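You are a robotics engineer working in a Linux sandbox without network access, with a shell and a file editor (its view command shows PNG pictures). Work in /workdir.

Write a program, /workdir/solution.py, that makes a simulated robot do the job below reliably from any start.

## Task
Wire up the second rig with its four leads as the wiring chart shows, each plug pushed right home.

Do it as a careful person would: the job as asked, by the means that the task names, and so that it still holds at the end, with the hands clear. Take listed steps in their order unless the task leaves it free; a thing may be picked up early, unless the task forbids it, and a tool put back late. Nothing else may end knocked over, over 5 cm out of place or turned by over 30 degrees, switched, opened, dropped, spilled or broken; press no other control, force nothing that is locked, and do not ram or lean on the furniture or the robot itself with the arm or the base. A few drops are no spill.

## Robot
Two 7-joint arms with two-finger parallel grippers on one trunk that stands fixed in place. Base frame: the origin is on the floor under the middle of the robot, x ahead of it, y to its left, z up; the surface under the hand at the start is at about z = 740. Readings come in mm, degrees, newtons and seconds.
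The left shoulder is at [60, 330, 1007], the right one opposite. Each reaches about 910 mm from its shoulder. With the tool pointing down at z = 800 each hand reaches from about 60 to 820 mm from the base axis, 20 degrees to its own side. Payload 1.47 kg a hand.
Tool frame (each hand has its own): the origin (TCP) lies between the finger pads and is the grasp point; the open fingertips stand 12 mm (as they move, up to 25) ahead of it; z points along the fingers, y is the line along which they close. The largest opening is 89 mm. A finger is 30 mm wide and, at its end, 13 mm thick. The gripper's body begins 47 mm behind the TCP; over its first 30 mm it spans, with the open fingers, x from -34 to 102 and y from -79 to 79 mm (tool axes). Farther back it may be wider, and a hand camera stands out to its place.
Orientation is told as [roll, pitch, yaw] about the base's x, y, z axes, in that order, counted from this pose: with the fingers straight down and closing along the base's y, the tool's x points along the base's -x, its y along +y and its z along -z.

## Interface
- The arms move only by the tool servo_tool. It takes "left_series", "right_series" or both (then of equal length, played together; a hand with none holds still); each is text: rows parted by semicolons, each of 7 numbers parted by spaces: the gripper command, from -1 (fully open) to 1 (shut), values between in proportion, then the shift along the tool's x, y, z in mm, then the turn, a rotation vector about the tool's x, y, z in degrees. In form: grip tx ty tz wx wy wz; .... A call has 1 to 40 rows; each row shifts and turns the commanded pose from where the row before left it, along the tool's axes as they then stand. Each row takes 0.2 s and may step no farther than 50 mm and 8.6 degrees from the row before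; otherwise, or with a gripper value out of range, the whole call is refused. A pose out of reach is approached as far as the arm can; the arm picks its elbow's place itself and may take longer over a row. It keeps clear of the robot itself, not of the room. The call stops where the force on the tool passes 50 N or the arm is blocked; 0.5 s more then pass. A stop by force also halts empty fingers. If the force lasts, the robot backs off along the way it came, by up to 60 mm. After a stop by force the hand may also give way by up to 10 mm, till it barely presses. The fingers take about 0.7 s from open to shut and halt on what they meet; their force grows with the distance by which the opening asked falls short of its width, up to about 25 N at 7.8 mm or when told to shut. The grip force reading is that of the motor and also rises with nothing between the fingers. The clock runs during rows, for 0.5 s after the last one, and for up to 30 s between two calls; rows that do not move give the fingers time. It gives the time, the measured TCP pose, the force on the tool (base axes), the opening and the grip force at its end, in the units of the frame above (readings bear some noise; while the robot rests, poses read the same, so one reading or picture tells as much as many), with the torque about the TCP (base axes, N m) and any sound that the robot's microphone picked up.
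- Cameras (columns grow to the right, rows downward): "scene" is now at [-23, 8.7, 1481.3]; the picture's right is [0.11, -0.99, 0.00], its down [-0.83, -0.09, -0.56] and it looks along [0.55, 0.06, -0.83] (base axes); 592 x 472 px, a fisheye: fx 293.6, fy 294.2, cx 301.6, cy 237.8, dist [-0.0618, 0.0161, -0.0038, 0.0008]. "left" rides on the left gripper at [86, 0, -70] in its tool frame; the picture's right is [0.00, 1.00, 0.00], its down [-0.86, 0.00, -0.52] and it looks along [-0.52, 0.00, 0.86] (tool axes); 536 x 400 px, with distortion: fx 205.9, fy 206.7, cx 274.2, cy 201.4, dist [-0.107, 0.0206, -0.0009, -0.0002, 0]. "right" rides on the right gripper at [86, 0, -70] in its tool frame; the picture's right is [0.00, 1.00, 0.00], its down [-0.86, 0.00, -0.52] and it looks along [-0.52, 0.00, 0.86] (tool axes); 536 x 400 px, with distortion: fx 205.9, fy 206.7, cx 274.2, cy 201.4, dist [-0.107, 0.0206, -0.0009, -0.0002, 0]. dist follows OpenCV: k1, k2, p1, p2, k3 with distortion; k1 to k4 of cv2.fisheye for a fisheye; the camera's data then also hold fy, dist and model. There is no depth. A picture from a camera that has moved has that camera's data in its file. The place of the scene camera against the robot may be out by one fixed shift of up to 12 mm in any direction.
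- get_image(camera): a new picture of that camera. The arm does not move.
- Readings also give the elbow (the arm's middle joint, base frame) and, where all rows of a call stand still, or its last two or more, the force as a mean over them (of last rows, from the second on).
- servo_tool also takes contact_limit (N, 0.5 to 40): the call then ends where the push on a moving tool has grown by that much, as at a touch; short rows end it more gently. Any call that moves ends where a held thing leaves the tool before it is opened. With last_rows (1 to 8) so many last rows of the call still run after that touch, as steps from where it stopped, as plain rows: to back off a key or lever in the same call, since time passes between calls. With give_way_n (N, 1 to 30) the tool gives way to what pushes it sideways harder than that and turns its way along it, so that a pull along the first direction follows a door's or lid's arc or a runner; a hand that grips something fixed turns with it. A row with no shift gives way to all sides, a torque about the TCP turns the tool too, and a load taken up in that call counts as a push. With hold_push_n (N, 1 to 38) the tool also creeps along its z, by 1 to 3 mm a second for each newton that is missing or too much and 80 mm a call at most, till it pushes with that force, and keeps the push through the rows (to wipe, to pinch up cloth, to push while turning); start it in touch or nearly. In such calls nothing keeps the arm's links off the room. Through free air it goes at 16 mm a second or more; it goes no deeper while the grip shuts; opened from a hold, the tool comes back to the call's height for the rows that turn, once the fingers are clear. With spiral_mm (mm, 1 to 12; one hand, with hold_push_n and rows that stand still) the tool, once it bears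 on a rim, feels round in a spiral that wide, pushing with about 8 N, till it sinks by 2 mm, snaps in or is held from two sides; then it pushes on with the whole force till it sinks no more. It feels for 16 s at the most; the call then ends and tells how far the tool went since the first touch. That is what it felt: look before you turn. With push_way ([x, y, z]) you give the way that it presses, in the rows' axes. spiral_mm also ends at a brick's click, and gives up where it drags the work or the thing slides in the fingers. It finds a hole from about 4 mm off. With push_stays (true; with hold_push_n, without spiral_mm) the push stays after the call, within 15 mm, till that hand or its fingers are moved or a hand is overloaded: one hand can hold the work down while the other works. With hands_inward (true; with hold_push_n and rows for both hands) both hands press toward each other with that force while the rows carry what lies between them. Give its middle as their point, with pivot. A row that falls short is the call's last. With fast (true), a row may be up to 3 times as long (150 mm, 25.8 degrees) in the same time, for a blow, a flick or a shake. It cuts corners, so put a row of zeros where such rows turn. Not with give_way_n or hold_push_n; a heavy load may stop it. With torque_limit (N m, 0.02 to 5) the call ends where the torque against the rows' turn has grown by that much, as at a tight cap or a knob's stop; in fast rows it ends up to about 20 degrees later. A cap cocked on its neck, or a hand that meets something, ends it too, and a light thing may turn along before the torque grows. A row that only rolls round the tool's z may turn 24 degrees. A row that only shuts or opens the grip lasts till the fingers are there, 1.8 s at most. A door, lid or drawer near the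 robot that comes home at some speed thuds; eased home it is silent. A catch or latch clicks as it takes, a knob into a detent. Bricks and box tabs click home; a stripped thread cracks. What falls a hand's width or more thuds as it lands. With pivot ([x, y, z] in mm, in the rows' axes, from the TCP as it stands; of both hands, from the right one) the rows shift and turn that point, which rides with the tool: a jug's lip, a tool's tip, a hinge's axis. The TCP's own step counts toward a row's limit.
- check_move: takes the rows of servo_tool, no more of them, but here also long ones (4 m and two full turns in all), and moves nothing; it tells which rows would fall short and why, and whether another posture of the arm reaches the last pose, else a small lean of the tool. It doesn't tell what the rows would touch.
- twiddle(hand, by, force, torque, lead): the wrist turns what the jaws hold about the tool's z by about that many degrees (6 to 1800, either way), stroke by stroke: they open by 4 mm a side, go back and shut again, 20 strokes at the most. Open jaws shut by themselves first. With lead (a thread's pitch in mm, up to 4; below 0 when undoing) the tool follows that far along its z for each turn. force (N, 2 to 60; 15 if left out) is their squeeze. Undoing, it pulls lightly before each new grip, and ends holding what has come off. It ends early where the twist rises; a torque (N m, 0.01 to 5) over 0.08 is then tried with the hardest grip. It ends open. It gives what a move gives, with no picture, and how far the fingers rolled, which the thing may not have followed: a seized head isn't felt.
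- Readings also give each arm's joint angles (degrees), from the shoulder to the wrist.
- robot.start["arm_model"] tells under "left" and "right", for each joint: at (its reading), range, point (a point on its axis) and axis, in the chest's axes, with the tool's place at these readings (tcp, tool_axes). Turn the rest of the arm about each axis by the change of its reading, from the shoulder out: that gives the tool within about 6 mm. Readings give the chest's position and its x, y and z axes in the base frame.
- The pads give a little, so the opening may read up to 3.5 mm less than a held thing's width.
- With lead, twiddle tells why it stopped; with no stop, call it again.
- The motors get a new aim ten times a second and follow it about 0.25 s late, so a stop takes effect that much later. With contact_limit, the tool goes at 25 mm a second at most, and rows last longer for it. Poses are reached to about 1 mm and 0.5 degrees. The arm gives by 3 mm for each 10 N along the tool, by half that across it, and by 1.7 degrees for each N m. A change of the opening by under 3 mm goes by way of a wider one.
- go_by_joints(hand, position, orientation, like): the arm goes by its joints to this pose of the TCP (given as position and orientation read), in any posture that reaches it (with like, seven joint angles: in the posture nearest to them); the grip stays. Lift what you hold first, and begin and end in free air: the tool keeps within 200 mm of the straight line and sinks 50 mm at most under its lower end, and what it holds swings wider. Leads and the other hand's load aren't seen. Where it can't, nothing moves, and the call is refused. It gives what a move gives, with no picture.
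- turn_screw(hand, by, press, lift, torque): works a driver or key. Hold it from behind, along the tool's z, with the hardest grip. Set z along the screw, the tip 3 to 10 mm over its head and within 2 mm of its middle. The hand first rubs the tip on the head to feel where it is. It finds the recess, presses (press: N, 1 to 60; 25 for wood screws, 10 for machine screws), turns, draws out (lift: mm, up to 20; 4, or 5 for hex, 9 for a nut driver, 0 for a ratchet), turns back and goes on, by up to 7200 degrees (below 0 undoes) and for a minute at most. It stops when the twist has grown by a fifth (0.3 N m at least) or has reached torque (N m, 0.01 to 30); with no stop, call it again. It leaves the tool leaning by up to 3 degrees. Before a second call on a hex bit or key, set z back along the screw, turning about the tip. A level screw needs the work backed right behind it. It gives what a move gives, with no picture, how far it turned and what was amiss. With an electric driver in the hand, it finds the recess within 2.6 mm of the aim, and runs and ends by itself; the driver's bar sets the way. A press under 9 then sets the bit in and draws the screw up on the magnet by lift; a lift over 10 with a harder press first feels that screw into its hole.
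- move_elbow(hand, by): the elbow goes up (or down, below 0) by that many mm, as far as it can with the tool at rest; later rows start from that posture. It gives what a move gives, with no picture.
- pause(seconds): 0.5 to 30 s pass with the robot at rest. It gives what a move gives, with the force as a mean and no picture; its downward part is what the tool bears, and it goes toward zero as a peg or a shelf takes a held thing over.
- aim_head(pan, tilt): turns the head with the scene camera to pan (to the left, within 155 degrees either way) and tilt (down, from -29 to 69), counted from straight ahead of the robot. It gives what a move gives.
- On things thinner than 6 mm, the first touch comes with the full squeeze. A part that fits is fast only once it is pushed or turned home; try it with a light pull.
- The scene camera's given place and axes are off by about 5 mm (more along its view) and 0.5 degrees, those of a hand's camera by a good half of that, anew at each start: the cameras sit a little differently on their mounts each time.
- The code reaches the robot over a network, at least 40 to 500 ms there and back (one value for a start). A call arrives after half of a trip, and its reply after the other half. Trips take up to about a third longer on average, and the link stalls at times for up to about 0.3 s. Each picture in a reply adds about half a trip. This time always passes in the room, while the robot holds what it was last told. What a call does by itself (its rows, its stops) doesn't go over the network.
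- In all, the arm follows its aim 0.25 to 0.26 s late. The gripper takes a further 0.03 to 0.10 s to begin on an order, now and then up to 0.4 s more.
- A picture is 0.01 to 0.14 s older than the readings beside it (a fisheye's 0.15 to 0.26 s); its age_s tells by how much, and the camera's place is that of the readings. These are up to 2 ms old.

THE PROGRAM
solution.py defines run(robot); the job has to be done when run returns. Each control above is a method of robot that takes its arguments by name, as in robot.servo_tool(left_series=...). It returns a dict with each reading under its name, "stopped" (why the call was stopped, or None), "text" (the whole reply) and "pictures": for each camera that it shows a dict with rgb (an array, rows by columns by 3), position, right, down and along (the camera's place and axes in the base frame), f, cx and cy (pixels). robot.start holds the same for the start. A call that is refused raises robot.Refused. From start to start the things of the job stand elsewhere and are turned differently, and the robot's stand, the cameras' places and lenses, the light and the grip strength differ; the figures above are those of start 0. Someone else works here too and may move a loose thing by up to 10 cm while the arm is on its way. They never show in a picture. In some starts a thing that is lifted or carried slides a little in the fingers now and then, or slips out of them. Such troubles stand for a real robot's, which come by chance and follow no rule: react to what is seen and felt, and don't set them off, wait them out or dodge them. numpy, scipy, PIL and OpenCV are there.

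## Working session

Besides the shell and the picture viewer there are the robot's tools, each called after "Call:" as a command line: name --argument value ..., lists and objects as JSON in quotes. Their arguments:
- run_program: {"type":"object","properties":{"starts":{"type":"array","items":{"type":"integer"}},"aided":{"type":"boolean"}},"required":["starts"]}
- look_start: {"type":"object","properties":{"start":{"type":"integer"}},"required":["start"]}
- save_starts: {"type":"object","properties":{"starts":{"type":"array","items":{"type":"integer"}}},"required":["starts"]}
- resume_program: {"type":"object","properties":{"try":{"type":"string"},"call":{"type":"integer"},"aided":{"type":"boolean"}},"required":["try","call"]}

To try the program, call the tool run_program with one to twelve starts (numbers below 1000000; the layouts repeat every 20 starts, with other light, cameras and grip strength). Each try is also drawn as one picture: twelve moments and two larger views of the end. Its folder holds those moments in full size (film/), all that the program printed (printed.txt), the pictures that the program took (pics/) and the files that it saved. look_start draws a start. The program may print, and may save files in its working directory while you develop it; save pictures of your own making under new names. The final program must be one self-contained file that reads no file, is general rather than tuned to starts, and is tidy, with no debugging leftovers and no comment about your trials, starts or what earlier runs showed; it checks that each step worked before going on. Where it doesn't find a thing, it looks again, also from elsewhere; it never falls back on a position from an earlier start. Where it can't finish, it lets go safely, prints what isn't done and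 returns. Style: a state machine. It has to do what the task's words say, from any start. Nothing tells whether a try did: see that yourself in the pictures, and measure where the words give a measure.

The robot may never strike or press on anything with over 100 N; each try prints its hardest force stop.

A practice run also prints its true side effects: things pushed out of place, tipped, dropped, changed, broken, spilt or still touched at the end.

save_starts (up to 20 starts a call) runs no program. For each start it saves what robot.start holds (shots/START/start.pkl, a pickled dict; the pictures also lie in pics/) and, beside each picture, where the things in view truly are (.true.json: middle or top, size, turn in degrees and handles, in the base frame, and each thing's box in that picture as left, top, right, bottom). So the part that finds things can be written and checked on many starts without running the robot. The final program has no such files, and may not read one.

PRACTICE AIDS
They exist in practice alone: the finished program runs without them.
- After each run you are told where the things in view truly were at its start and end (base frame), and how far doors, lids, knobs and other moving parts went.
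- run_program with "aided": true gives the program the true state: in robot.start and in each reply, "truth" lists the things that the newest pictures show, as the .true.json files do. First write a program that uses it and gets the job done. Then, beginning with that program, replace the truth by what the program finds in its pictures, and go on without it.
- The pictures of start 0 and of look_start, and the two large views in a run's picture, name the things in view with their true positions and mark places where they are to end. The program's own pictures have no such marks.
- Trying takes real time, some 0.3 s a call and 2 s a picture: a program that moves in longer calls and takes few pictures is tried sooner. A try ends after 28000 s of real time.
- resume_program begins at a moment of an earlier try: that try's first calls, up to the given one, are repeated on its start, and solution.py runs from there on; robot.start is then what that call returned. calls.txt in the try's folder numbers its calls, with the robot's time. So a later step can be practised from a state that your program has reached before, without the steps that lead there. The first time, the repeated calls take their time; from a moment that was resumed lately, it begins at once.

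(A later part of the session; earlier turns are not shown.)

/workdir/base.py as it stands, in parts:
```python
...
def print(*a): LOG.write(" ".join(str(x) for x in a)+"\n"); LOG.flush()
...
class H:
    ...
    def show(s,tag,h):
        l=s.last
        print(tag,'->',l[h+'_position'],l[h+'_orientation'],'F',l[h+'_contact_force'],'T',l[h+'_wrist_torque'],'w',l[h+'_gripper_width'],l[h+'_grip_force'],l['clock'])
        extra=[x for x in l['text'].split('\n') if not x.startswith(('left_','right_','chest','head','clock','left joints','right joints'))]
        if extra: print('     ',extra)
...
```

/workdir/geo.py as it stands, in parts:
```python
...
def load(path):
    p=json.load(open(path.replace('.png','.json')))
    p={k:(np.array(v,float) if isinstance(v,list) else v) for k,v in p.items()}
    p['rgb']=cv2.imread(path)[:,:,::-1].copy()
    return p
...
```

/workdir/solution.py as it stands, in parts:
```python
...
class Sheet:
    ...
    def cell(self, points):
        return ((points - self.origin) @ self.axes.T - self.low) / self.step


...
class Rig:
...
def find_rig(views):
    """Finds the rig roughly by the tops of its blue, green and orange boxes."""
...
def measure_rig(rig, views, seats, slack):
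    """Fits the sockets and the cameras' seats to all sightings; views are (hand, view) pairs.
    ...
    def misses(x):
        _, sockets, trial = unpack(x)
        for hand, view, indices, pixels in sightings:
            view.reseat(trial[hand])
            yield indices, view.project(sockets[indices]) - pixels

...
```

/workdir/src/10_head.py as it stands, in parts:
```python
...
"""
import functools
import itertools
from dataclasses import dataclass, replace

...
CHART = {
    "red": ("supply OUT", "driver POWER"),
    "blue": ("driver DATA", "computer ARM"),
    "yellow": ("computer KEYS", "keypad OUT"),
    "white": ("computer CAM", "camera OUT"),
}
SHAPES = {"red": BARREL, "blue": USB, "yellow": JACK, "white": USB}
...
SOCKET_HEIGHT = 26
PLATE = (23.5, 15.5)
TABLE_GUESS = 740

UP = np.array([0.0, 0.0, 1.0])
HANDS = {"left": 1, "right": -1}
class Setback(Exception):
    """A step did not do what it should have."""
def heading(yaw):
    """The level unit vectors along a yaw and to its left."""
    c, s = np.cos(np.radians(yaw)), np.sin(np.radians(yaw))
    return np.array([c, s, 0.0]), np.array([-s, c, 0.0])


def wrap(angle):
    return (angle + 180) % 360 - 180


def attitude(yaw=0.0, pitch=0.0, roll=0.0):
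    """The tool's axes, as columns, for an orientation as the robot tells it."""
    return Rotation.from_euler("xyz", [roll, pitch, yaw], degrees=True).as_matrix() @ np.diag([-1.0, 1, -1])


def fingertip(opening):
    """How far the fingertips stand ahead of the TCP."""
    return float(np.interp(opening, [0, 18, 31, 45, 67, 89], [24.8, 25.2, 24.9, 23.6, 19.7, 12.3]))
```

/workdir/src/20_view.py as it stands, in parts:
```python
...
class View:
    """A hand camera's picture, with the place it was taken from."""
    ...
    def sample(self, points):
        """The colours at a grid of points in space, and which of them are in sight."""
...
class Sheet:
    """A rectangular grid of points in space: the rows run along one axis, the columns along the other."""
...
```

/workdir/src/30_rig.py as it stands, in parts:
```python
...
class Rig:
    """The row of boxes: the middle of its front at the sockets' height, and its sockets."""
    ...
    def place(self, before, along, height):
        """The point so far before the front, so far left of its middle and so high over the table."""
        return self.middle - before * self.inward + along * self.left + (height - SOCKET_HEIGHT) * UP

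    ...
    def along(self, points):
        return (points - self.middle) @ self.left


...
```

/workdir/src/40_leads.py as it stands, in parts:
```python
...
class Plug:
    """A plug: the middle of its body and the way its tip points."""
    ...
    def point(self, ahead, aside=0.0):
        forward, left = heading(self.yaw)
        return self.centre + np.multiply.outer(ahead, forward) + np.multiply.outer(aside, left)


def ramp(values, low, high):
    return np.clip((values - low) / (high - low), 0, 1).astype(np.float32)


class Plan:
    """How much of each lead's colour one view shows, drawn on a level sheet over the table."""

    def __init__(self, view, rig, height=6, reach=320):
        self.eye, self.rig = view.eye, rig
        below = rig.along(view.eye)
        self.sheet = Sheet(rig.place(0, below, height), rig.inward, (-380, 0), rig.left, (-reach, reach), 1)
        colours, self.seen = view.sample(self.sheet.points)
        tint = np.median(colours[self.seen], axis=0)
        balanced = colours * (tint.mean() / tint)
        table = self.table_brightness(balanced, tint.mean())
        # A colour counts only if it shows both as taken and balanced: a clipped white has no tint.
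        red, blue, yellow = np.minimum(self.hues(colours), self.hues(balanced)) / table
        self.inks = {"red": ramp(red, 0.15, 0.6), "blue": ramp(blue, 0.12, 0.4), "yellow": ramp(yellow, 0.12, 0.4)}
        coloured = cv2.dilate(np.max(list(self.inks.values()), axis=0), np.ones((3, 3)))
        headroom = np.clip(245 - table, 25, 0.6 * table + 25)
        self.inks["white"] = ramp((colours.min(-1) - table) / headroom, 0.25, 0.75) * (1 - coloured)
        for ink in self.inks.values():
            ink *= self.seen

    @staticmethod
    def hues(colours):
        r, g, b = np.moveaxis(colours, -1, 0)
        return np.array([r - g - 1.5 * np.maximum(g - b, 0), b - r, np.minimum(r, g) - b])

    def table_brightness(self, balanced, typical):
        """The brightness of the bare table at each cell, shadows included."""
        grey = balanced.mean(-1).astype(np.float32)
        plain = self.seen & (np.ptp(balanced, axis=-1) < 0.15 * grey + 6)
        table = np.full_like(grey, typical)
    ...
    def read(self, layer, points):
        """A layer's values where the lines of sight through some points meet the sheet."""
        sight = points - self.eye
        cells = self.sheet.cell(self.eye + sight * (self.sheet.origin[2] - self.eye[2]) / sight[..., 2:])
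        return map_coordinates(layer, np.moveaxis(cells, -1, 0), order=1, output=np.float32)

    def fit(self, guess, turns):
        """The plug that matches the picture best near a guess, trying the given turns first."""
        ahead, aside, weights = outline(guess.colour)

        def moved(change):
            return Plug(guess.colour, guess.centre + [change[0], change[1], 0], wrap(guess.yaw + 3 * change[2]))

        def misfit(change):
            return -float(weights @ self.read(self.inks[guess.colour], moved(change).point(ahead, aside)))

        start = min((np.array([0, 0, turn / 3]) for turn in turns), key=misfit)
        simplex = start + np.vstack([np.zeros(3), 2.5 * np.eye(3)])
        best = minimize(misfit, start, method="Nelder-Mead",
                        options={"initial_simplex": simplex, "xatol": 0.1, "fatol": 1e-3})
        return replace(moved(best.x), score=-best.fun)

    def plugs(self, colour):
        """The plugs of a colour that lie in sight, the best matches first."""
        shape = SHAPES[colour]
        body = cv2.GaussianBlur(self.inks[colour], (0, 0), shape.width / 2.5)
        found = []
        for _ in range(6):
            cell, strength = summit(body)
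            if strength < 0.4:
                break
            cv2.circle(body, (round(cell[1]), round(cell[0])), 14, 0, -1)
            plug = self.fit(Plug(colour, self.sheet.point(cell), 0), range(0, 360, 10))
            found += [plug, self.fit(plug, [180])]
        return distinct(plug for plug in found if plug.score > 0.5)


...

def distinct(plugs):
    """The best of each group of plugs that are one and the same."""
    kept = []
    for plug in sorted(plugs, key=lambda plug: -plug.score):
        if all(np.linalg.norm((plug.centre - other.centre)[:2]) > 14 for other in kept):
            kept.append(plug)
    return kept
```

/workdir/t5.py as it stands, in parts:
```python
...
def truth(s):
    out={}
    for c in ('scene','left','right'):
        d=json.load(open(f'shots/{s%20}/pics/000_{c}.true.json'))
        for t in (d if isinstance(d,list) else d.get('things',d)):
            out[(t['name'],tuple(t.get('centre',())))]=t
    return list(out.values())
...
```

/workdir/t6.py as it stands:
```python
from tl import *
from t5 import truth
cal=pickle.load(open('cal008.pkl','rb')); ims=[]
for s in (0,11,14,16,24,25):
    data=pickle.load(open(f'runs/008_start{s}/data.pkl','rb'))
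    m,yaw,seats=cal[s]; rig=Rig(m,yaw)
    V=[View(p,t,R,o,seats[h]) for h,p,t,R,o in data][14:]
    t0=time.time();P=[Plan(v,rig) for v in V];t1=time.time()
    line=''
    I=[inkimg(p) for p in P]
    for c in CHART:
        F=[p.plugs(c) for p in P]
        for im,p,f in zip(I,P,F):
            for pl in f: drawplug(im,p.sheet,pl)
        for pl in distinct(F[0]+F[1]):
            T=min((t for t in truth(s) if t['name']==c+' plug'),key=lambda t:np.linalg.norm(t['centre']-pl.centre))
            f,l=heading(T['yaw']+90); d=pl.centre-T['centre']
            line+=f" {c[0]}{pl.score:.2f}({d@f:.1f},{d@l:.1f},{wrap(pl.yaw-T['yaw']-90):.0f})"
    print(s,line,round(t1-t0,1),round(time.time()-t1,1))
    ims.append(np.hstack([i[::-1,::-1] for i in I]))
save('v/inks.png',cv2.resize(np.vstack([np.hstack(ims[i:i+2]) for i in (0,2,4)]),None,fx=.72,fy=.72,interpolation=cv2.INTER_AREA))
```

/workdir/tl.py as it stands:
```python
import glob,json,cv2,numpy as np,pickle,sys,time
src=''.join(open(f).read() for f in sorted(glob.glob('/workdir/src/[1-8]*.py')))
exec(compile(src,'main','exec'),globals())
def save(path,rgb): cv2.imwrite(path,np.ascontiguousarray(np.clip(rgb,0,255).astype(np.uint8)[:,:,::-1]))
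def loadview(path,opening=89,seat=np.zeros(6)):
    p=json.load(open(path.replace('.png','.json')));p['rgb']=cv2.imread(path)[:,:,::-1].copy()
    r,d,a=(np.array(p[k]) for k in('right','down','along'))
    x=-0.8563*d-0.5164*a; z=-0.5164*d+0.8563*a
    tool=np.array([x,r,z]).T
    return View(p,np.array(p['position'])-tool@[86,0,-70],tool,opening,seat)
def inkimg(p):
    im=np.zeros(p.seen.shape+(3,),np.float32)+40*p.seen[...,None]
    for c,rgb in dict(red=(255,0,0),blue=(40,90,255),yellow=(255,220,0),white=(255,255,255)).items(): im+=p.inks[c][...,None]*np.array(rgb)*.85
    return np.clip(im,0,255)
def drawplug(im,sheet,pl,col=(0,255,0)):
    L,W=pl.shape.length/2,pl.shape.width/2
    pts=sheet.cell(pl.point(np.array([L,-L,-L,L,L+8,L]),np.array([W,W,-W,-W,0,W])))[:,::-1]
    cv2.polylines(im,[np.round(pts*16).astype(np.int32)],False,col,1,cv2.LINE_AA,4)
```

View /workdir/v/inks.png

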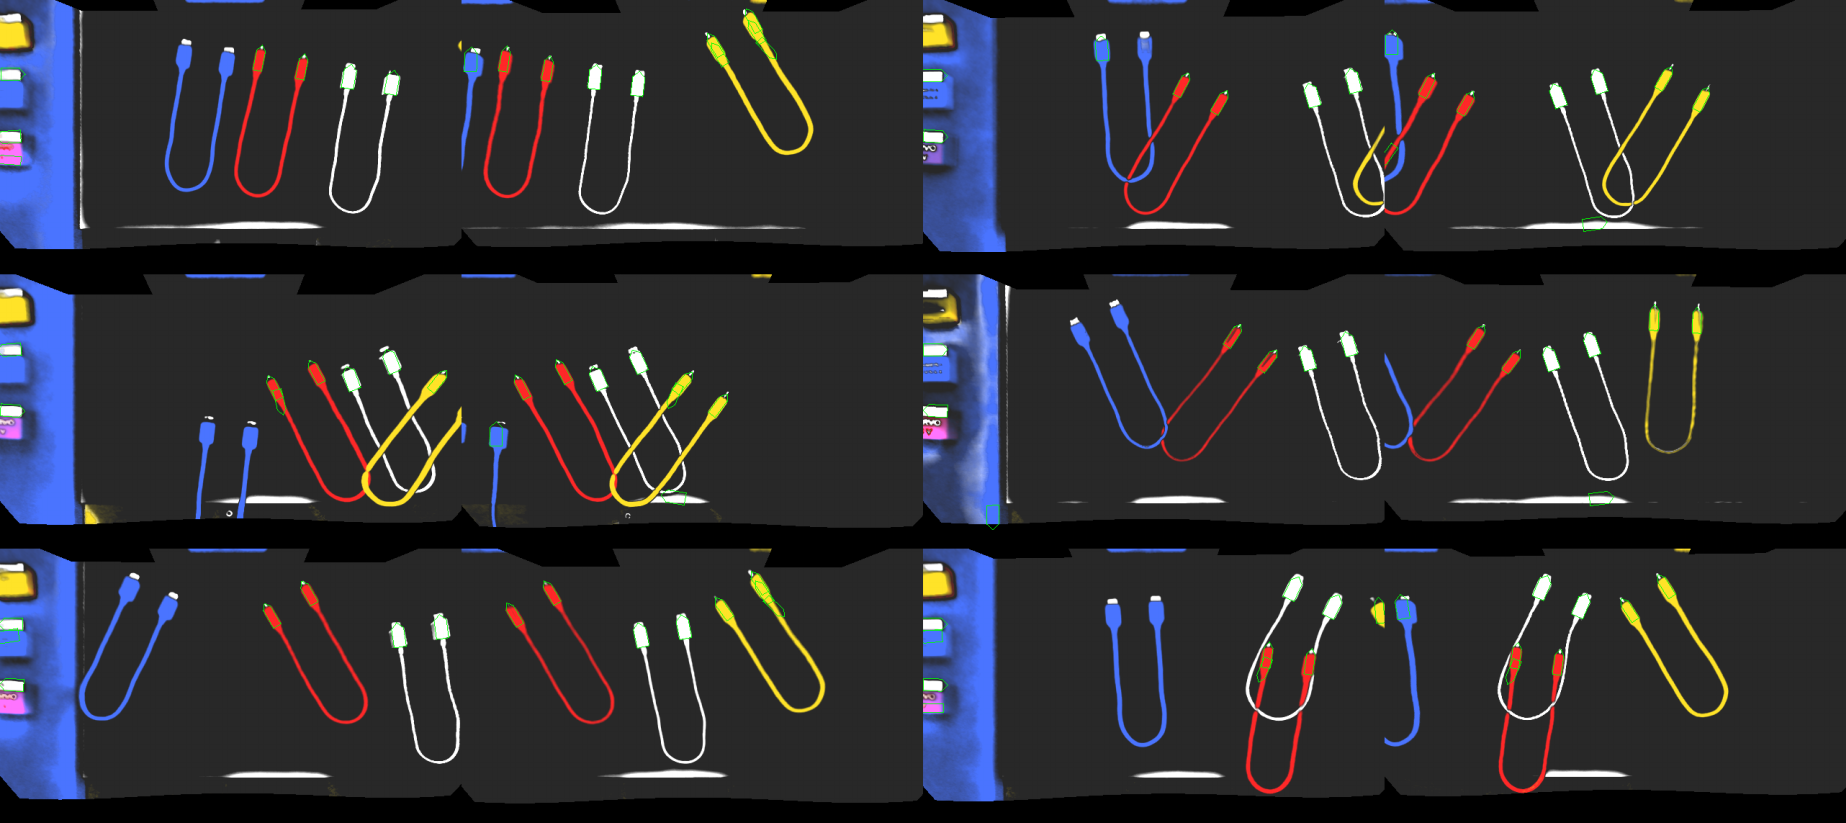

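```bash
cd /workdir && python3 - <<'E'
s=open('src/40_leads.py').read()
a=s.index("    def __init__(self, view, rig, height=6"); b=s.index("    @staticmethod\n    def hues")
s=s[:a]+'''    def __init__(self, view, rig, height=6, reach=340):
        self.eye = view.eye
        span = np.clip(rig.along(view.eye) + np.array([-reach, reach]), -BENCH_WIDTH / 2, BENCH_WIDTH / 2)
        self.sheet = Sheet(rig.place(0, 0, height), rig.inward, (-BENCH_DEPTH, -2), rig.left, span, 1)
        colours, self.seen = view.sample(self.sheet.points)
        tint = np.median(colours[self.seen], axis=0)
        balanced = colours * (tint.mean() / tint)
        table = self.table_brightness(balanced, tint.mean())
        # A colour counts only if it shows both as taken and balanced: a clipped white has no tint.
        hues = np.maximum(np.minimum(self.hues(colours), self.hues(balanced)), 0) / table * self.seen
        self.inks = {colour: self.narrow(hue, 0.3) for colour, hue in zip(("red", "blue", "yellow"), hues)}
        coloured = cv2.dilate(ramp(hues.max(0), 0.12, 0.3), np.ones((3, 3)))
        headroom = np.clip(245 - table, 25, table)
        self.inks["white"] = self.narrow((colours.min(-1) - table) / headroom * self.seen, 0.6) * (1 - coloured)

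    @staticmethod
    def narrow(strength, least):
        """What stands out of a map and is no broader than a plug, scaled by the strongest near by."""
        strength = cv2.morphologyEx(np.maximum(strength, 0).astype(np.float32), cv2.MORPH_TOPHAT, np.ones((33, 33)))
        return ramp(strength / np.maximum(cv2.dilate(strength, np.ones((13, 13))), least), 0.25, 0.7)

'''+s[b:]
s=s.replace("for _ in range(6):","for _ in range(10):")
open('src/40_leads.py','w').write(s)
s=open('src/10_head.py').read()
s=s.replace("TABLE_GUESS = 740","BENCH_WIDTH, BENCH_DEPTH = 820, 310\nTABLE_GUESS = 740")
open('src/10_head.py','w').write(s)
E
sed -i 's/ims.append(np.hstack(\[i\[::-1,::-1\] for i in I\]))/ims.append(np.hstack([cv2.resize(i[::-1,::-1],(600,309)) for i in I]))/' t6.py; python3 t6.py
```

```text
0  r0.88(-0.2,0.6,2) r0.87(2.2,0.3,1) r0.50(-86.3,-5.1,-175) r0.50(-131.3,-0.4,175) b0.89(0.5,1.0,1) b0.83(0.0,1.3,5) b0.74(-244.0,125.8,-166) b0.71(30.0,174.3,3) y0.87(-2.1,-0.6,-1) y0.84(-2.5,-1.0,-3) y0.53(-47.0,-1.1,-175) y0.52(-85.7,3.6,7) y0.52(-117.0,-1.1,-173) y0.51(-135.7,-0.5,-176) y0.51(-100.3,-0.9,-5) w0.95(2.0,-0.1,-2) w0.93(0.6,0.2,1) 0.4 1.9
11  r0.90(1.4,0.4,-0) r0.89(1.2,0.9,-0) r0.53(-93.1,7.4,3) r0.53(-57.6,-0.2,-10) r0.52(-113.9,7.9,173) b0.75(-0.2,0.2,1) b0.69(-0.3,0.9,1) y0.88(-1.5,-0.5,0) y0.83(-1.8,-0.8,-1) y0.54(-60.3,3.2,-2) y0.53(-159.2,4.3,-179) w0.95(1.0,-1.9,-4) w0.95(0.8,-2.6,-5) 0.4 3.0
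14  r0.91(0.2,-0.8,-1) r0.90(0.9,-1.2,-1) b0.93(0.2,-0.7,-0) b0.93(-0.3,0.1,0) b0.74(-100.1,185.9,-176) b0.69(155.4,217.9,9) y0.87(-3.2,0.5,0) y0.86(-2.5,0.6,0) y0.56(-141.1,-3.7,-176) w0.96(1.4,-0.1,1) w0.95(0.6,-0.7,-0) 0.4 2.5
16  r0.90(0.5,0.9,1) r0.89(-0.1,1.6,1) r0.51(-51.0,-1.4,-7) b0.88(1.4,0.8,1) b0.85(2.6,0.5,-0) b0.56(87.8,95.7,171) b0.51(113.6,86.6,-26) y0.73(-0.9,-1.0,-1) y0.65(-1.5,-0.6,0) w0.96(1.7,-1.1,0) w0.96(2.2,-0.3,0) 0.4 2.5
24  r0.86(0.4,-0.8,-0) r0.84(1.2,-0.8,-1) r0.50(-42.6,-2.2,-174) b0.84(0.1,-0.2,1) b0.77(-0.2,-0.9,1) b0.69(-14.6,86.9,32) b0.57(-253.6,29.9,-158) b0.53(-59.6,66.4,-165) b0.50(-96.9,47.5,-164) y0.84(-1.6,0.0,-0) y0.83(-1.1,-0.4,-1) y0.55(-81.2,3.6,7) y0.54(-45.7,-1.1,-175) y0.54(-108.6,-0.7,-172) w0.98(1.6,0.2,0) w0.98(2.0,0.4,1) 0.4 2.7
25  r0.93(0.5,-0.2,1) r0.92(0.1,-0.3,1) r0.58(-41.0,-2.2,-174) r0.57(-53.9,-1.9,-177) b0.88(-0.4,-0.2,-0) b0.88(-0.8,-0.2,0) y0.85(-1.8,-0.2,-1) y0.84(-1.0,0.0,-1) y0.60(-41.2,0.4,179) w0.96(1.3,-1.4,-2) w0.95(1.6,-0.4,-1) 0.4 3.2
```

View /workdir/v/inks.png

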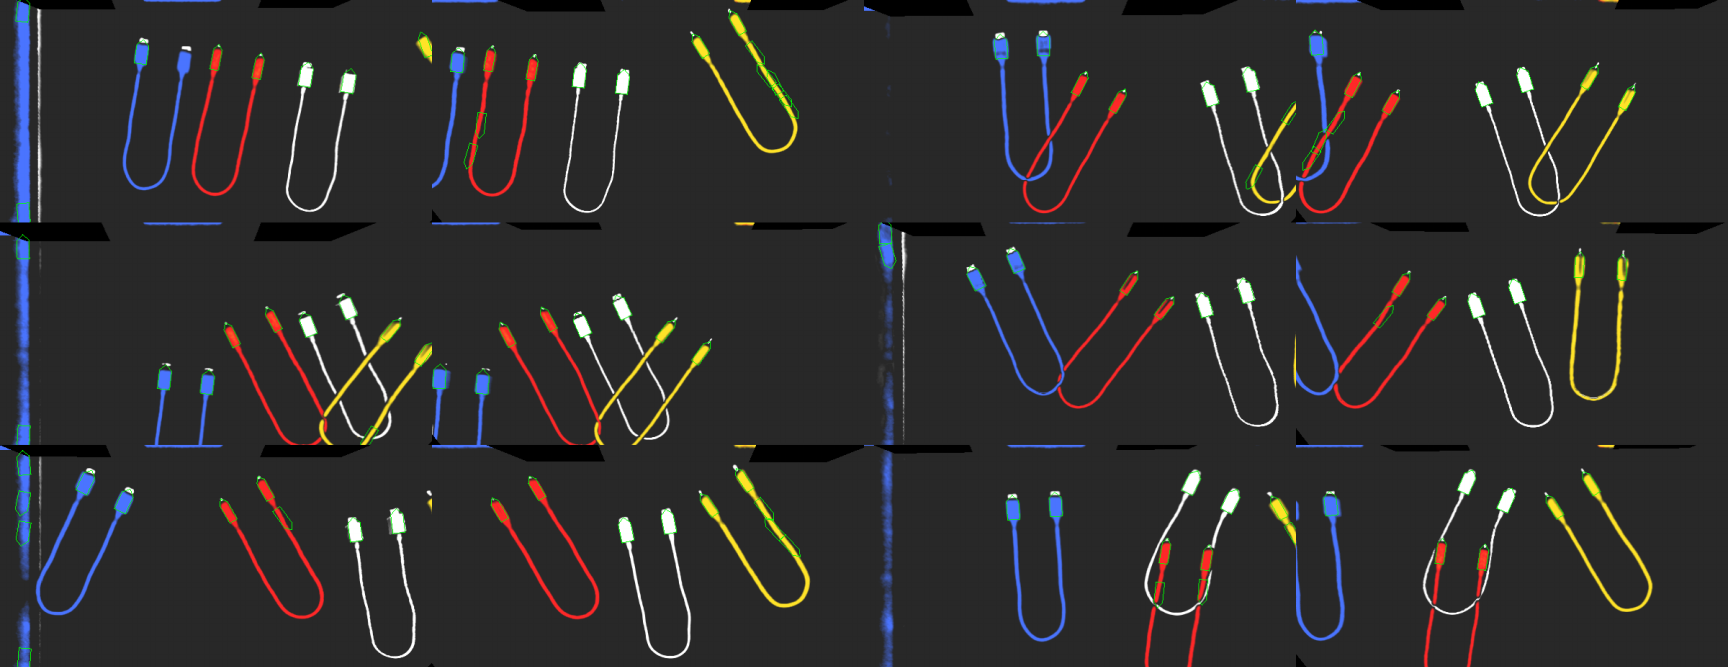

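```bash
cd /workdir && python3 - <<'E'
s=open('src/40_leads.py').read()
a=s.index("    def __init__(self, view, rig, height=6"); b=s.index("    @staticmethod\n    def hues")
s=s[:a]+'''    def __init__(self, view, rig, height=6, reach=300):
        self.eye = view.eye
        span = np.clip(rig.along(view.eye) + np.array([-reach, reach]), *BENCH_SPAN)
        self.sheet = Sheet(rig.place(0, 0, height), rig.inward, (-BENCH_DEPTH, -2), rig.left, span, 1)
        colours, self.seen = view.sample(self.sheet.points)
        tint = np.median(colours[self.seen], axis=0)
        balanced = colours * (tint.mean() / tint)
        table = self.table_brightness(balanced, tint.mean())
        headroom = np.clip(245 - table, 25, table)
        # Edges are sharper in brightness than in hue, so the hue only tells whose a patch is.
        cover = ramp(np.maximum((balanced.max(-1) - table) / headroom, 1 - balanced.min(-1) / table), 0.25, 0.7)
        # A hue counts only if it shows both as taken and balanced: a clipped white has no tint.
        hues = np.minimum(self.hues(colours), self.hues(balanced)) / table
        gates = ramp(hues, 0.1, 0.22) * (hues == hues.max(0))
        self.inks = {colour: cover * gate * self.seen for colour, gate in zip(("red", "blue", "yellow"), gates)}
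        hueless = 1 - cv2.dilate(gates.max(0), np.ones((3, 3)))
        self.inks["white"] = ramp((colours.min(-1) - table) / headroom, 0.2, 0.6) * hueless * self.seen

'''+s[b:]
s=s.replace("        return map_coordinates(layer,","        return map_coordinates(layer,")
open('src/40_leads.py','w').write(s)
s=open('src/10_head.py').read()
s=s.replace("BENCH_WIDTH, BENCH_DEPTH = 820, 310","BENCH_SPAN, BENCH_DEPTH = (-420, 355), 310")
open('src/10_head.py','w').write(s)
E
python3 t6.py
```

```text
0  r0.76(1.3,-0.1,0) r0.73(3.3,0.2,-0) b0.78(3.8,0.9,-0) b0.77(3.3,1.5,1) y0.70(0.5,-0.5,-1) y0.62(1.3,-3.6,-4) y0.56(-14.0,0.4,0) y0.53(-52.4,3.2,171) y0.50(-17.6,0.3,163) w0.99(-0.4,0.1,1) w0.98(-0.2,1.0,2) 0.4 1.4
11  r0.81(1.3,0.3,-1) r0.80(1.5,0.8,-1) b0.79(0.0,0.9,1) b0.78(0.6,0.4,1) y0.81(-1.8,-0.7,-1) y0.80(-0.7,-0.4,0) y0.56(-162.4,3.0,-176) w0.97(1.2,0.1,-0) w0.97(0.6,-0.8,-1) 0.4 1.5
14  r0.86(1.2,-1.2,-0) r0.82(1.1,-1.3,-1) r0.52(-14.2,0.2,165) b0.91(0.9,-0.7,-0) b0.90(0.9,0.1,0) y0.81(-2.6,0.5,-0) y0.79(-1.1,0.9,-0) y0.65(-141.2,-3.4,-177) y0.57(-67.5,1.5,0) y0.57(-97.5,1.5,11) y0.55(-165.8,-11.2,-156) y0.54(-125.0,0.8,179) y0.53(-49.9,-1.2,-173) w0.98(-1.3,-0.6,0) w0.97(0.5,-0.1,1) 0.3 1.7
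16  r0.77(1.2,0.8,-1) r0.74(1.7,0.3,2) b0.77(2.2,0.3,0) b0.76(3.7,-0.1,-1) y0.77(1.3,-1.3,0) y0.75(1.2,-1.0,1) w0.98(1.5,-1.1,-0) w0.98(2.0,-0.3,0) 0.3 1.0
24  r0.77(4.7,0.2,1) r0.74(5.9,0.1,1) b0.71(2.4,-0.1,0) b0.64(2.6,0.6,3) y0.76(0.5,-0.6,-0) y0.74(1.4,-2.0,-2) y0.55(-15.3,1.0,166) y0.54(-15.5,0.4,164) w0.98(1.2,0.2,0) w0.98(1.5,0.4,1) 0.4 1.5
25  r0.83(0.9,-0.8,1) r0.80(2.0,0.5,1) b0.82(2.7,-0.5,-0) b0.81(2.4,-0.1,0) y0.76(0.6,0.1,1) y0.74(0.5,-0.7,-0) y0.55(-15.0,0.9,165) w0.97(0.8,0.6,2) w0.95(0.8,1.3,1) 0.3 1.4
```

View /workdir/v/inks.png

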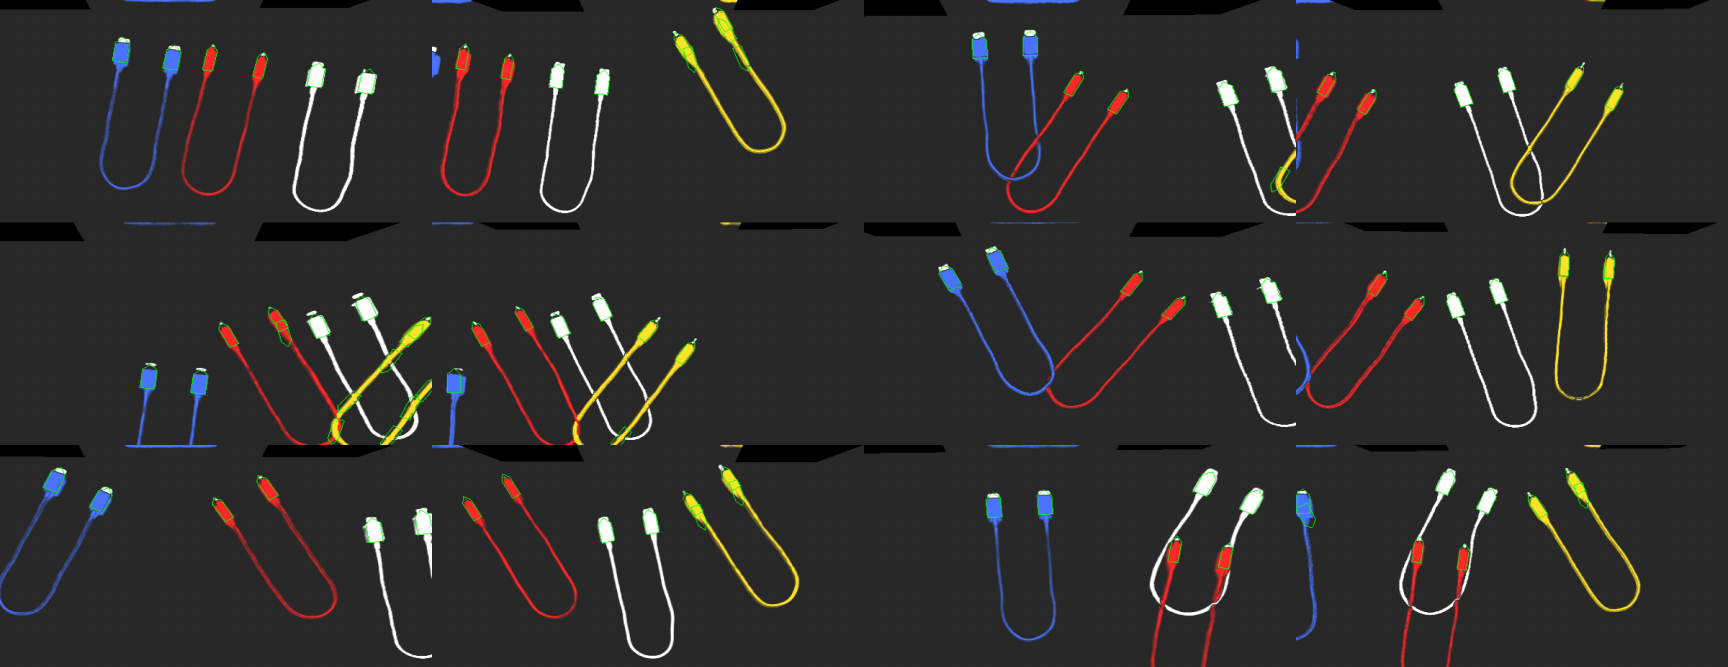

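```bash
cd /workdir && python3 - <<'E'
s=open('src/40_leads.py').read()
a=s.index("        # Edges are sharper"); b=s.index("    @staticmethod\n    def hues")
s=s[:a]+'''        # A hue counts only if it shows both as taken and balanced: a clipped white has no tint.
        hues = np.minimum(self.hues(colours), self.hues(balanced)) / table
        # Edges are sharper in brightness than in hue, so a patch must also differ from the table in that.
        brighter = (balanced.max(-1) - table) / headroom
        cover = ramp(np.maximum(brighter, 1 - balanced.min(-1) / table), 0.25, 0.7) * self.seen
        self.inks = {}
        for colour, hue in zip(("red", "blue", "yellow"), hues):
            strongest = np.maximum(cv2.dilate(hue.astype(np.float32), np.ones((15, 15))), 0.3)
            glossy = ramp(brighter, 0.5, 0.8) * ramp(hue, 0.12, 0.22)
            self.inks[colour] = cover * np.maximum(ramp(hue / strongest, 0.25, 0.6), glossy)
        hueless = 1 - cv2.dilate(ramp(hues.max(0), 0.1, 0.22), np.ones((3, 3)))
        self.inks["white"] = ramp((colours.min(-1) - table) / headroom, 0.2, 0.6) * hueless * self.seen

'''+s[b:]
s=s.replace('''def distinct(plugs):''','''def find_plugs(plans, colour):
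    """The plugs of a colour, each as told by a view that sees its place about as well as any."""
    found = []
    for plan in plans:
        for plug in plan.plugs(colour):
            if plan.distance(plug) < 1.1 * min(other.distance(plug) for other in plans):
                found.append(plug)
    return distinct(found)


def distinct(plugs):''')
s=s.replace('''    def fit(self, guess''','''    def distance(self, plug):
        """How far off this view is from a plug; far more if part of the plug is out of sight."""
        in_sight = self.read(self.seen.astype(np.float32), plug.point(np.arange(-25, 16, 5))).mean()
        return np.linalg.norm(plug.centre - self.eye) / max(in_sight, 0.01) ** 2

    def fit(self, guess''')
open('src/40_leads.py','w').write(s)
E
cat > t6.py <<'E'
from tl import *
from t5 import truth
cal=pickle.load(open('cal008.pkl','rb')); ims=[]
for s in (0,11,14,16,24,25):
    data=pickle.load(open(f'runs/008_start{s}/data.pkl','rb'))
    m,yaw,seats=cal[s]; rig=Rig(m,yaw)
    V=[View(p,t,R,o,seats[h]) for h,p,t,R,o in data][14:]
    t0=time.time();P=[Plan(v,rig) for v in V];t1=time.time()
    line=''
    for c in CHART:
        for pl in find_plugs(P,c):
            T=min((t for t in truth(s) if t['name']==c+' plug'),key=lambda t:np.linalg.norm(t['centre']-pl.centre))
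            f,l=heading(T['yaw']+90); d=pl.centre-T['centre']
            line+=f" {c[0]}{pl.score:.2f}({d@f:.1f},{d@l:.1f},{wrap(pl.yaw-T['yaw']-90):.0f})"
    print(s,line,round(t1-t0,1),round(time.time()-t1,1))
E
python3 t6.py
```

```text
0  r0.81(2.7,0.2,0) r0.80(2.8,0.3,-0) b0.83(3.5,0.9,0) b0.81(3.1,1.3,1) y0.90(-1.0,-0.8,-1) y0.84(-1.0,-1.1,-2) y0.51(-51.5,3.0,171) w0.99(-0.4,0.1,1) w0.98(-0.2,1.0,2) 0.4 1.9
11  r0.84(2.3,0.4,-0) r0.82(2.3,0.9,-1) b0.83(0.1,0.9,1) b0.83(0.6,0.4,1) y0.88(-0.7,-0.5,-0) y0.87(-1.4,-0.8,-1) w0.97(1.2,0.1,-0) w0.97(0.6,-0.8,-1) 0.4 1.9
14  r0.90(0.6,-0.9,-1) r0.89(1.0,-1.3,-0) b0.95(0.7,-0.7,-1) b0.93(0.8,0.1,0) y0.93(-1.7,1.0,0) y0.92(-2.3,0.8,1) w0.98(-1.3,-0.6,0) w0.97(0.5,-0.1,1) 0.4 2.2
16  r0.87(0.7,1.0,1) r0.84(-0.1,1.6,1) b0.85(1.9,0.4,0) b0.82(3.4,0.0,-1) y0.82(-0.1,-0.6,1) y0.80(0.8,-1.1,0) w0.98(1.5,-1.1,-0) w0.98(2.0,-0.3,0) 0.4 1.1
24  r0.80(1.4,-0.7,-0) r0.78(2.0,-0.9,-1) b0.76(2.1,-0.2,0) b0.68(2.3,0.1,2) y0.84(-0.5,-0.3,-1) y0.82(0.4,-1.1,-1) y0.54(-15.3,0.7,165) w0.98(1.2,0.2,0) w0.98(1.5,0.4,1) 0.3 1.5
25  r0.89(1.7,-0.3,1) r0.87(1.5,0.3,2) b0.84(2.4,-0.4,-0) b0.84(1.7,-0.0,1) y0.89(-0.6,-0.2,-0) y0.86(-0.4,-0.3,-0) w0.97(0.8,0.6,2) w0.95(0.8,1.3,1) 0.4 1.7
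```

```bash
cd /workdir && python3 -c "
import pickle
s=pickle.load(open('/workdir/shots/0/start.pkl','rb'))
for h in ('left','right'): print(s['arm_model'][h]['at'],s['arm_model'][h]['range'])
import json
for i in range(20):
    d=[t for c in ('scene','left','right') for t in json.load(open(f'shots/{i}/pics/000_{c}.true.json')) if t['name']=='wiring chart']
    print(i,d[0]['centre'] if d else None,end='; ')
print(d[0])
"; cat runs/008_start0/calls.txt | cut -c1-150 | tail -12; ls -la --time-style=full-iso runs/008_start0 runs/008_start11 | head -30
```

```text
[36.91, -23.02, -15.4, 121.01, -6.03, 81.32, -156.38] [[-175.0, 175.0], [-116.0, 118.0], [-175.0, 175.0], [-3.0, 181.0], [-175.0, 175.0], [-95.0, 178.0], [-175.0, 175.0]]
[61.18, -20.88, -21.91, 117.02, -7.71, 82.53, -138.42] [[-175.0, 175.0], [-116.0, 118.0], [-175.0, 175.0], [-3.0, 181.0], [-175.0, 175.0], [-95.0, 178.0], [-175.0, 175.0]]
22 34.0 s servo_tool
23 34.4 s get_image
24 37.1 s servo_tool
25 37.4 s get_image
26 40.2 s servo_tool
27 40.5 s get_image
28 42.9 s servo_tool
29 43.1 s get_image
30 46.0 s servo_tool
31 48.9 s servo_tool
32 49.1 s get_image
33 49.6 s get_image
runs/008_start0:
total 11308
drwxr-xr-x  4 agent agent     4096 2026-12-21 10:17:54.379028258 +0000 .
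drwxr-xr-x 23 agent agent     4096 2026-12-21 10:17:08.663026683 +0000 ..
-rw-r--r--  1 agent agent      662 1970-01-01 00:00:00.000000000 +0000 calls.txt
-rw-r--r--  1 agent agent 10301615 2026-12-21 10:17:48.495028055 +0000 data.pkl
drwxr-xr-x  2 agent agent     4096 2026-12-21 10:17:54.355028257 +0000 film
-rw-r--r--  1 agent agent  1229949 1970-01-01 00:00:00.000000000 +0000 film.png
drwxr-xr-x  2 agent agent     4096 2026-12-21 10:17:48.459211585 +0000 pics
-rw-r--r--  1 agent agent        0 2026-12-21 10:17:09.763547657 +0000 printed.txt
-rw-r--r--  1 agent agent    19108 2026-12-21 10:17:08.670684461 +0000 solution.py

runs/008_start11:
total 11332
drwxr-xr-x  4 agent agent     4096 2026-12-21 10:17:39.671027751 +0000 .
drwxr-xr-x 23 agent agent     4096 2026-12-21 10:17:08.663026683 +0000 ..
-rw-r--r--  1 agent agent      662 1970-01-01 00:00:00.000000000 +0000 calls.txt
-rw-r--r--  1 agent agent 10301615 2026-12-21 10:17:33.171027527 +0000 data.pkl
drwxr-xr-x  2 agent agent     4096 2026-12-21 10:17:39.651027751 +0000 film
-rw-r--r--  1 agent agent  1255404 1970-01-01 00:00:00.000000000 +0000 film.png
drwxr-xr-x  2 agent agent     4096 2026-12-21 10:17:33.136868630 +0000 pics
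-rw-r--r--  1 agent agent        0 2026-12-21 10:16:50.207026047 +0000 printed.txt
-rw-r--r--  1 agent agent    19108 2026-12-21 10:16:49.095593310 +0000 solution.pyTraceback (most recent call last):
  File "<string>", line 7, in <module>
    d=[t for c in ('scene','left','right') for t in json.load(open(f'shots/{i}/pics/000_{c}.true.json')) if t['name']=='wiring chart']
                                                                                                            ~^^^^^^^^
TypeError: string indices must be integers, not 'str'
```

```bash
cd /workdir && cat > src/50_plan.py <<'E'
# ----------------------------------------------------------------------------------------- planning

@dataclass
class Grip:
    """Where the fingers take a plug or its cable, and how wide it is there."""
    centre: np.ndarray
    yaw: float
    width: float
    cost: float

    @property
    def opening(self):
        return self.width + 11


@dataclass
class Move:
    """Takes a plug to its socket or, given a spot, only to a better place on the table."""
    hand: str
    plug: Plug
    socket: str
    grip: Grip
    tool_yaw: float
    cost: float
    spot: Plug = None


def follow_cable(plan, plug):
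    """Points 8 mm apart on the cable that leaves a plug, each with the yaw that leads back to the plug."""
    point, yaw, trail = plug.point(-plug.shape.length / 2 - 8), plug.yaw, []
    for _ in range(14):
        trail.append((point, yaw))
        turns = np.arange(-24, 25, 4)
        reaches = np.arange(3, 19, 3)[:, None]
        inks = [plan.read(plan.inks[plug.colour], point - reaches * heading(yaw + turn)[0]).mean() for turn in turns]
        if max(inks) < 0.1:
            break
        yaw += float(np.average(turns, weights=np.power(inks, 4)))
        point = point - 8 * heading(yaw)[0]
    return trail


class Clutter:
    """A map of all that is in the way of the fingers about one plug, lying or hanging over the table."""

    def __init__(self, plans, rig, plug, trail):
        self.rig = rig
        self.sheet = Sheet(plug.centre, rig.inward, (-220, 220), rig.left, (-240, 240), 2)
        heights = np.arange(2, SOCKET_HEIGHT + 3, 4) + rig.table - plug.centre[2]
        points = self.sheet.points + heights[:, None, None, None] * UP
        least = np.full(points.shape[:-1], np.inf)
        for plan in plans:
            seen = plan.read(plan.seen.astype(np.float32), points) > 0.99
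            least[seen] = np.minimum(least, plan.read(self.others(plan, plug, trail), points))[seen]
        self.map = ramp(np.where(np.isfinite(least), least, 0).max(0), 0.2, 0.4)

    @staticmethod
    def others(plan, plug, trail):
        """A view's ink but for that of the plug itself and the start of its cable."""
        def stroke(points, width):
            cells = np.round(plan.sheet.cell(np.array(points))[:, ::-1]).astype(np.int32)
            return cv2.polylines(np.ones(plan.seen.shape, np.float32), [cells], False, 0, int(width))

        shape, slant = plug.shape, np.linalg.norm((plug.centre - plan.eye)[:2]) / (plan.eye - plug.centre)[2]
        body = stroke(plug.point(np.array([-0.4, 0.4]) * shape.length), shape.width + 10 + 8 * slant)
        tip = stroke(plug.point(np.array([-0.3 * shape.length, 0.5 * shape.length + shape.tip - 3])), shape.width + 2)
        own = body * tip * stroke([plug.centre] + [point for point, _ in trail], 14)
        inks = [ink * (own if colour == plug.colour else tip if colour == "white" else 1)
                for colour, ink in plan.inks.items()]
        return cv2.dilate(np.max(inks, axis=0), np.ones((3, 3)))

    def under(self, centres, yaw, opening, margin=0):
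        """How many square millimetres of it the fingers would meet, those between them counted most."""
        ahead, aside = np.meshgrid(np.arange(-16 - margin, 17 + margin, 2),
                                   np.linspace(-1, 1, 31) * (opening / 2 + 14 + margin))
        weights = np.where(np.abs(aside) < opening / 2 + 6 + margin, 1, 0.25) * 2 * (aside[1, 0] - aside[0, 0])
        forward, left = heading(yaw)
        points = centres[..., None, None, :] + ahead[..., None] * forward + aside[..., None] * left
        cells = np.moveaxis(self.sheet.cell(points), -1, 0)
        return (map_coordinates(self.map, cells, order=1) * weights).sum((-2, -1))


def clear_of_boxes(rig, grip):
    """Whether the fingers, which widen upward, stay off the boxes."""
    slant = np.radians(grip.yaw - rig.yaw)
    return rig.before(grip.centre) > 17 * abs(np.cos(slant)) + (grip.opening / 2 + 30) * abs(np.sin(slant))


def tool_yaws(hand, yaw, turn, either_way):
    """The tool's yaws for a grip from which the wrist can still make a turn."""
    for tool_yaw in wrap(yaw) + np.arange(-360, 361, 180 if either_way else 360):
        if all(WRIST_RANGE[0] <= HANDS[hand] * end <= WRIST_RANGE[1] for end in (tool_yaw, tool_yaw + turn)):
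            yield tool_yaw


def stretch(hand, *places):
    """A cost that grows as a hand has to reach farther from its shoulder."""
    shoulder = np.array([SHOULDER[0], HANDS[hand] * SHOULDER[1]])
    return max(np.linalg.norm(place[:2] - shoulder) for place in places) / 1000


class Planner:
    """Lists what can be done next with the loose plugs, the most promising moves first."""

    def __init__(self, rig, plans, pairs, misses):
        self.rig, self.plans, self.pairs, self.misses = rig, plans, pairs, misses
        self.trails = {socket: follow_cable(nearest(plans, plug), plug) for socket, plug in pairs.items()}
        self.clutter = {socket: Clutter(plans, rig, plug, self.trails[socket]) for socket, plug in pairs.items()}

    def moves(self):
        for kind in (self.insertions, self.shifts):
            moves = [move for socket, plug in self.pairs.items() for move in kind(socket, plug)]
            yield from sorted(moves, key=lambda move: move.cost + self.misses[move.socket])

    def grip(self, socket, centre, yaw, width, cost):
        grip = Grip(centre, yaw, width, cost)
        grip.cost += float(self.clutter[socket].under(centre, yaw, grip.opening)) / TOLERATED_CLUTTER
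        return grip if clear_of_boxes(self.rig, grip) else replace(grip, cost=np.inf)

    def insertions(self, socket, plug):
        """Moves that take a plug straight to its socket; after two misses it is shifted first."""
        grips = [self.grip(socket, plug.point(plug.shape.length / 2 - GRIP_BEHIND_FRONT - back),
                           plug.yaw, plug.shape.width, back / 25) for back in (0, 4, 8)]
        grip = min(grips, key=lambda grip: grip.cost)
        if grip.cost > 1 or self.misses[socket] % 3 == 2:
            return
        for hand in HANDS:
            for tool_yaw in tool_yaws(hand, plug.yaw, wrap(self.rig.yaw - plug.yaw), False):
                cost = grip.cost + self.hindrance(socket, plug) + stretch(hand, plug.centre, self.rig.sockets[socket])
                yield Move(hand, plug, socket, grip, tool_yaw, cost)

    def hindrance(self, socket, plug):
        """How much the cable from a socket would lie over the plugs that are still loose."""
        lane, cost = self.rig.along(self.rig.sockets[socket]), 0.0
        for other in self.pairs.values():
            if other is not plug:
                along = self.rig.along(other.centre)
                cost += 2 * np.exp(-((along - lane) / 45) ** 2)
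                if other.colour == plug.colour:
                    cost += 0.5 + 3 * ((along - lane) * (along - self.rig.along(plug.centre)) < 0)
        return cost

    def shifts(self, socket, plug):
        """Moves that take a plug, by whatever part of it or its cable is free, to a clear spot."""
        spot, shape = self.clear_spot(socket, plug), plug.shape
        grips = [self.grip(socket, plug.point(ahead), plug.yaw, shape.width, abs(ahead) / 60)
                 for ahead in range(-21, 22, 7)]
        grips += [self.grip(socket, point, yaw, CABLE_WIDTH, 0.6 + i / 25)
                  for i, (point, yaw) in enumerate(self.trails[socket][3:-2])]
        grips = sorted(grips, key=lambda grip: grip.cost)
        skipped = self.misses[socket] // 3
        for grip in grips[skipped:skipped + 4]:
            for hand in HANDS:
                for tool_yaw in tool_yaws(hand, grip.yaw, wrap(spot.yaw - plug.yaw), True):
                    cost = grip.cost + stretch(hand, grip.centre, spot.centre) + abs(tool_yaw) / 900
                    if np.isfinite(cost):
                        yield Move(hand, plug, socket, grip, tool_yaw, cost, spot)

    def clear_spot(self, socket, plug):
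        """Where the plug would be easy to take: pointing at the rig, free, and not far from its socket."""
        spots = Sheet(plug.centre, self.rig.inward, (-140, 140), self.rig.left, (-160, 160), 10).points.reshape(-1, 3)
        before, aside = self.rig.before(spots), self.rig.along(spots) - self.rig.along(self.rig.sockets[socket])
        cost = (self.clutter[socket].under(spots, self.rig.yaw, 28, margin=14) / TOLERATED_CLUTTER
                + np.linalg.norm(spots - plug.centre, axis=1) / 100 + np.abs(aside) / 150)
        cost[(before < 60) | (before > 230) | (np.abs(self.rig.along(spots)) > 290)] = np.inf
        return Plug(plug.colour, spots[np.argmin(cost)], self.rig.yaw)


E
python3 - <<'E'
s=open('src/40_leads.py').read()
s=s.replace('''def find_plugs(plans, colour):''','''def nearest(plans, plug):
    return min(plans, key=lambda plan: plan.distance(plug))


def find_plugs(plans, colour):''')
s=s.replace("if plan.distance(plug) < 1.1 * min(other.distance(plug) for other in plans):","if plan.distance(plug) < 1.1 * nearest(plans, plug).distance(plug):")
s=s.replace('''        shape = SHAPES[colour]
        body = cv2.GaussianBlur(self.inks[colour], (0, 0), shape.width / 2.5)
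        found = []''','''        if colour in self.found:
            return self.found[colour]
        body = cv2.GaussianBlur(self.inks[colour], (0, 0), SHAPES[colour].width / 2.5)
        found = []''')
s=s.replace('''        return distinct(plug for plug in found if plug.score > 0.5)''','''        self.found[colour] = distinct(plug for plug in found if plug.score > LEAST_MATCH)
        return self.found[colour]''')
s=s.replace("        self.eye = view.eye\n","        self.eye, self.found = view.eye, {}\n")
s=s.replace("Plug(colour, self.sheet.point(cell), 0)","Plug(colour, self.sheet.point(cell), 0)")
open('src/40_leads.py','w').write(s)
s=open('src/10_head.py').read()
s=s.replace('''UP = np.array''','''CABLE_WIDTH = 3.5
GRIP_BEHIND_FRONT = 19
LEAST_MATCH = 0.5
TOLERATED_CLUTTER = 50
PUSH = 18
MOST_ROUNDS = 45

SHOULDER = (60, 330)
WRIST_RANGE = (-50, 190)
UP = np.array''').replace("import functools\nimport itertools\n","import functools\nfrom collections import Counter\n")
open('src/10_head.py','w').write(s)
E
cat > src/60_arms.py <<'E'
# ---------------------------------------------------------------------------------------- the arms

STILL = np.zeros(6)


class Arms:
    """Moves the hands to poses in the base frame and keeps the newest readings."""

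    def __init__(self, robot):
        self.robot, self.reading, self.sounds = robot, dict(robot.start), []
        self.aim = {hand: self.pose(hand) for hand in HANDS}
        self.grip = dict.fromkeys(HANDS, -1.0)
        self.seats = {hand: np.zeros(6) for hand in HANDS}

    def pose(self, hand):
        roll, pitch, yaw = self.reading[f"{hand}_orientation"]
        return np.array(self.reading[f"{hand}_position"], float), attitude(yaw, pitch, roll)

    def yaw(self, hand):
        """The hand's yaw, counted on through the half turn on the side to which its wrist turns far."""
        middle = HANDS[hand] * np.mean(WRIST_RANGE)
        return middle + wrap(self.reading[f"{hand}_orientation"][2] - middle)

    def opening(self, hand):
        return self.reading[f"{hand}_gripper_width"]

    def force(self, hand):
        return np.array(self.reading[f"{hand}_contact_force"], float)

    def listen(self, reply):
        self.sounds += [line for line in reply["text"].splitlines() if line.startswith("heard")]
        return reply

    def heard(self, sound):
        """Whether a sound came since it was last asked for."""
        matches = [line for line in self.sounds if sound in line]
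        self.sounds = [line.replace(sound, "") for line in self.sounds]
        return bool(matches)

    def look(self, hand):
        picture = self.listen(self.robot.get_image(camera=hand))["pictures"][hand]
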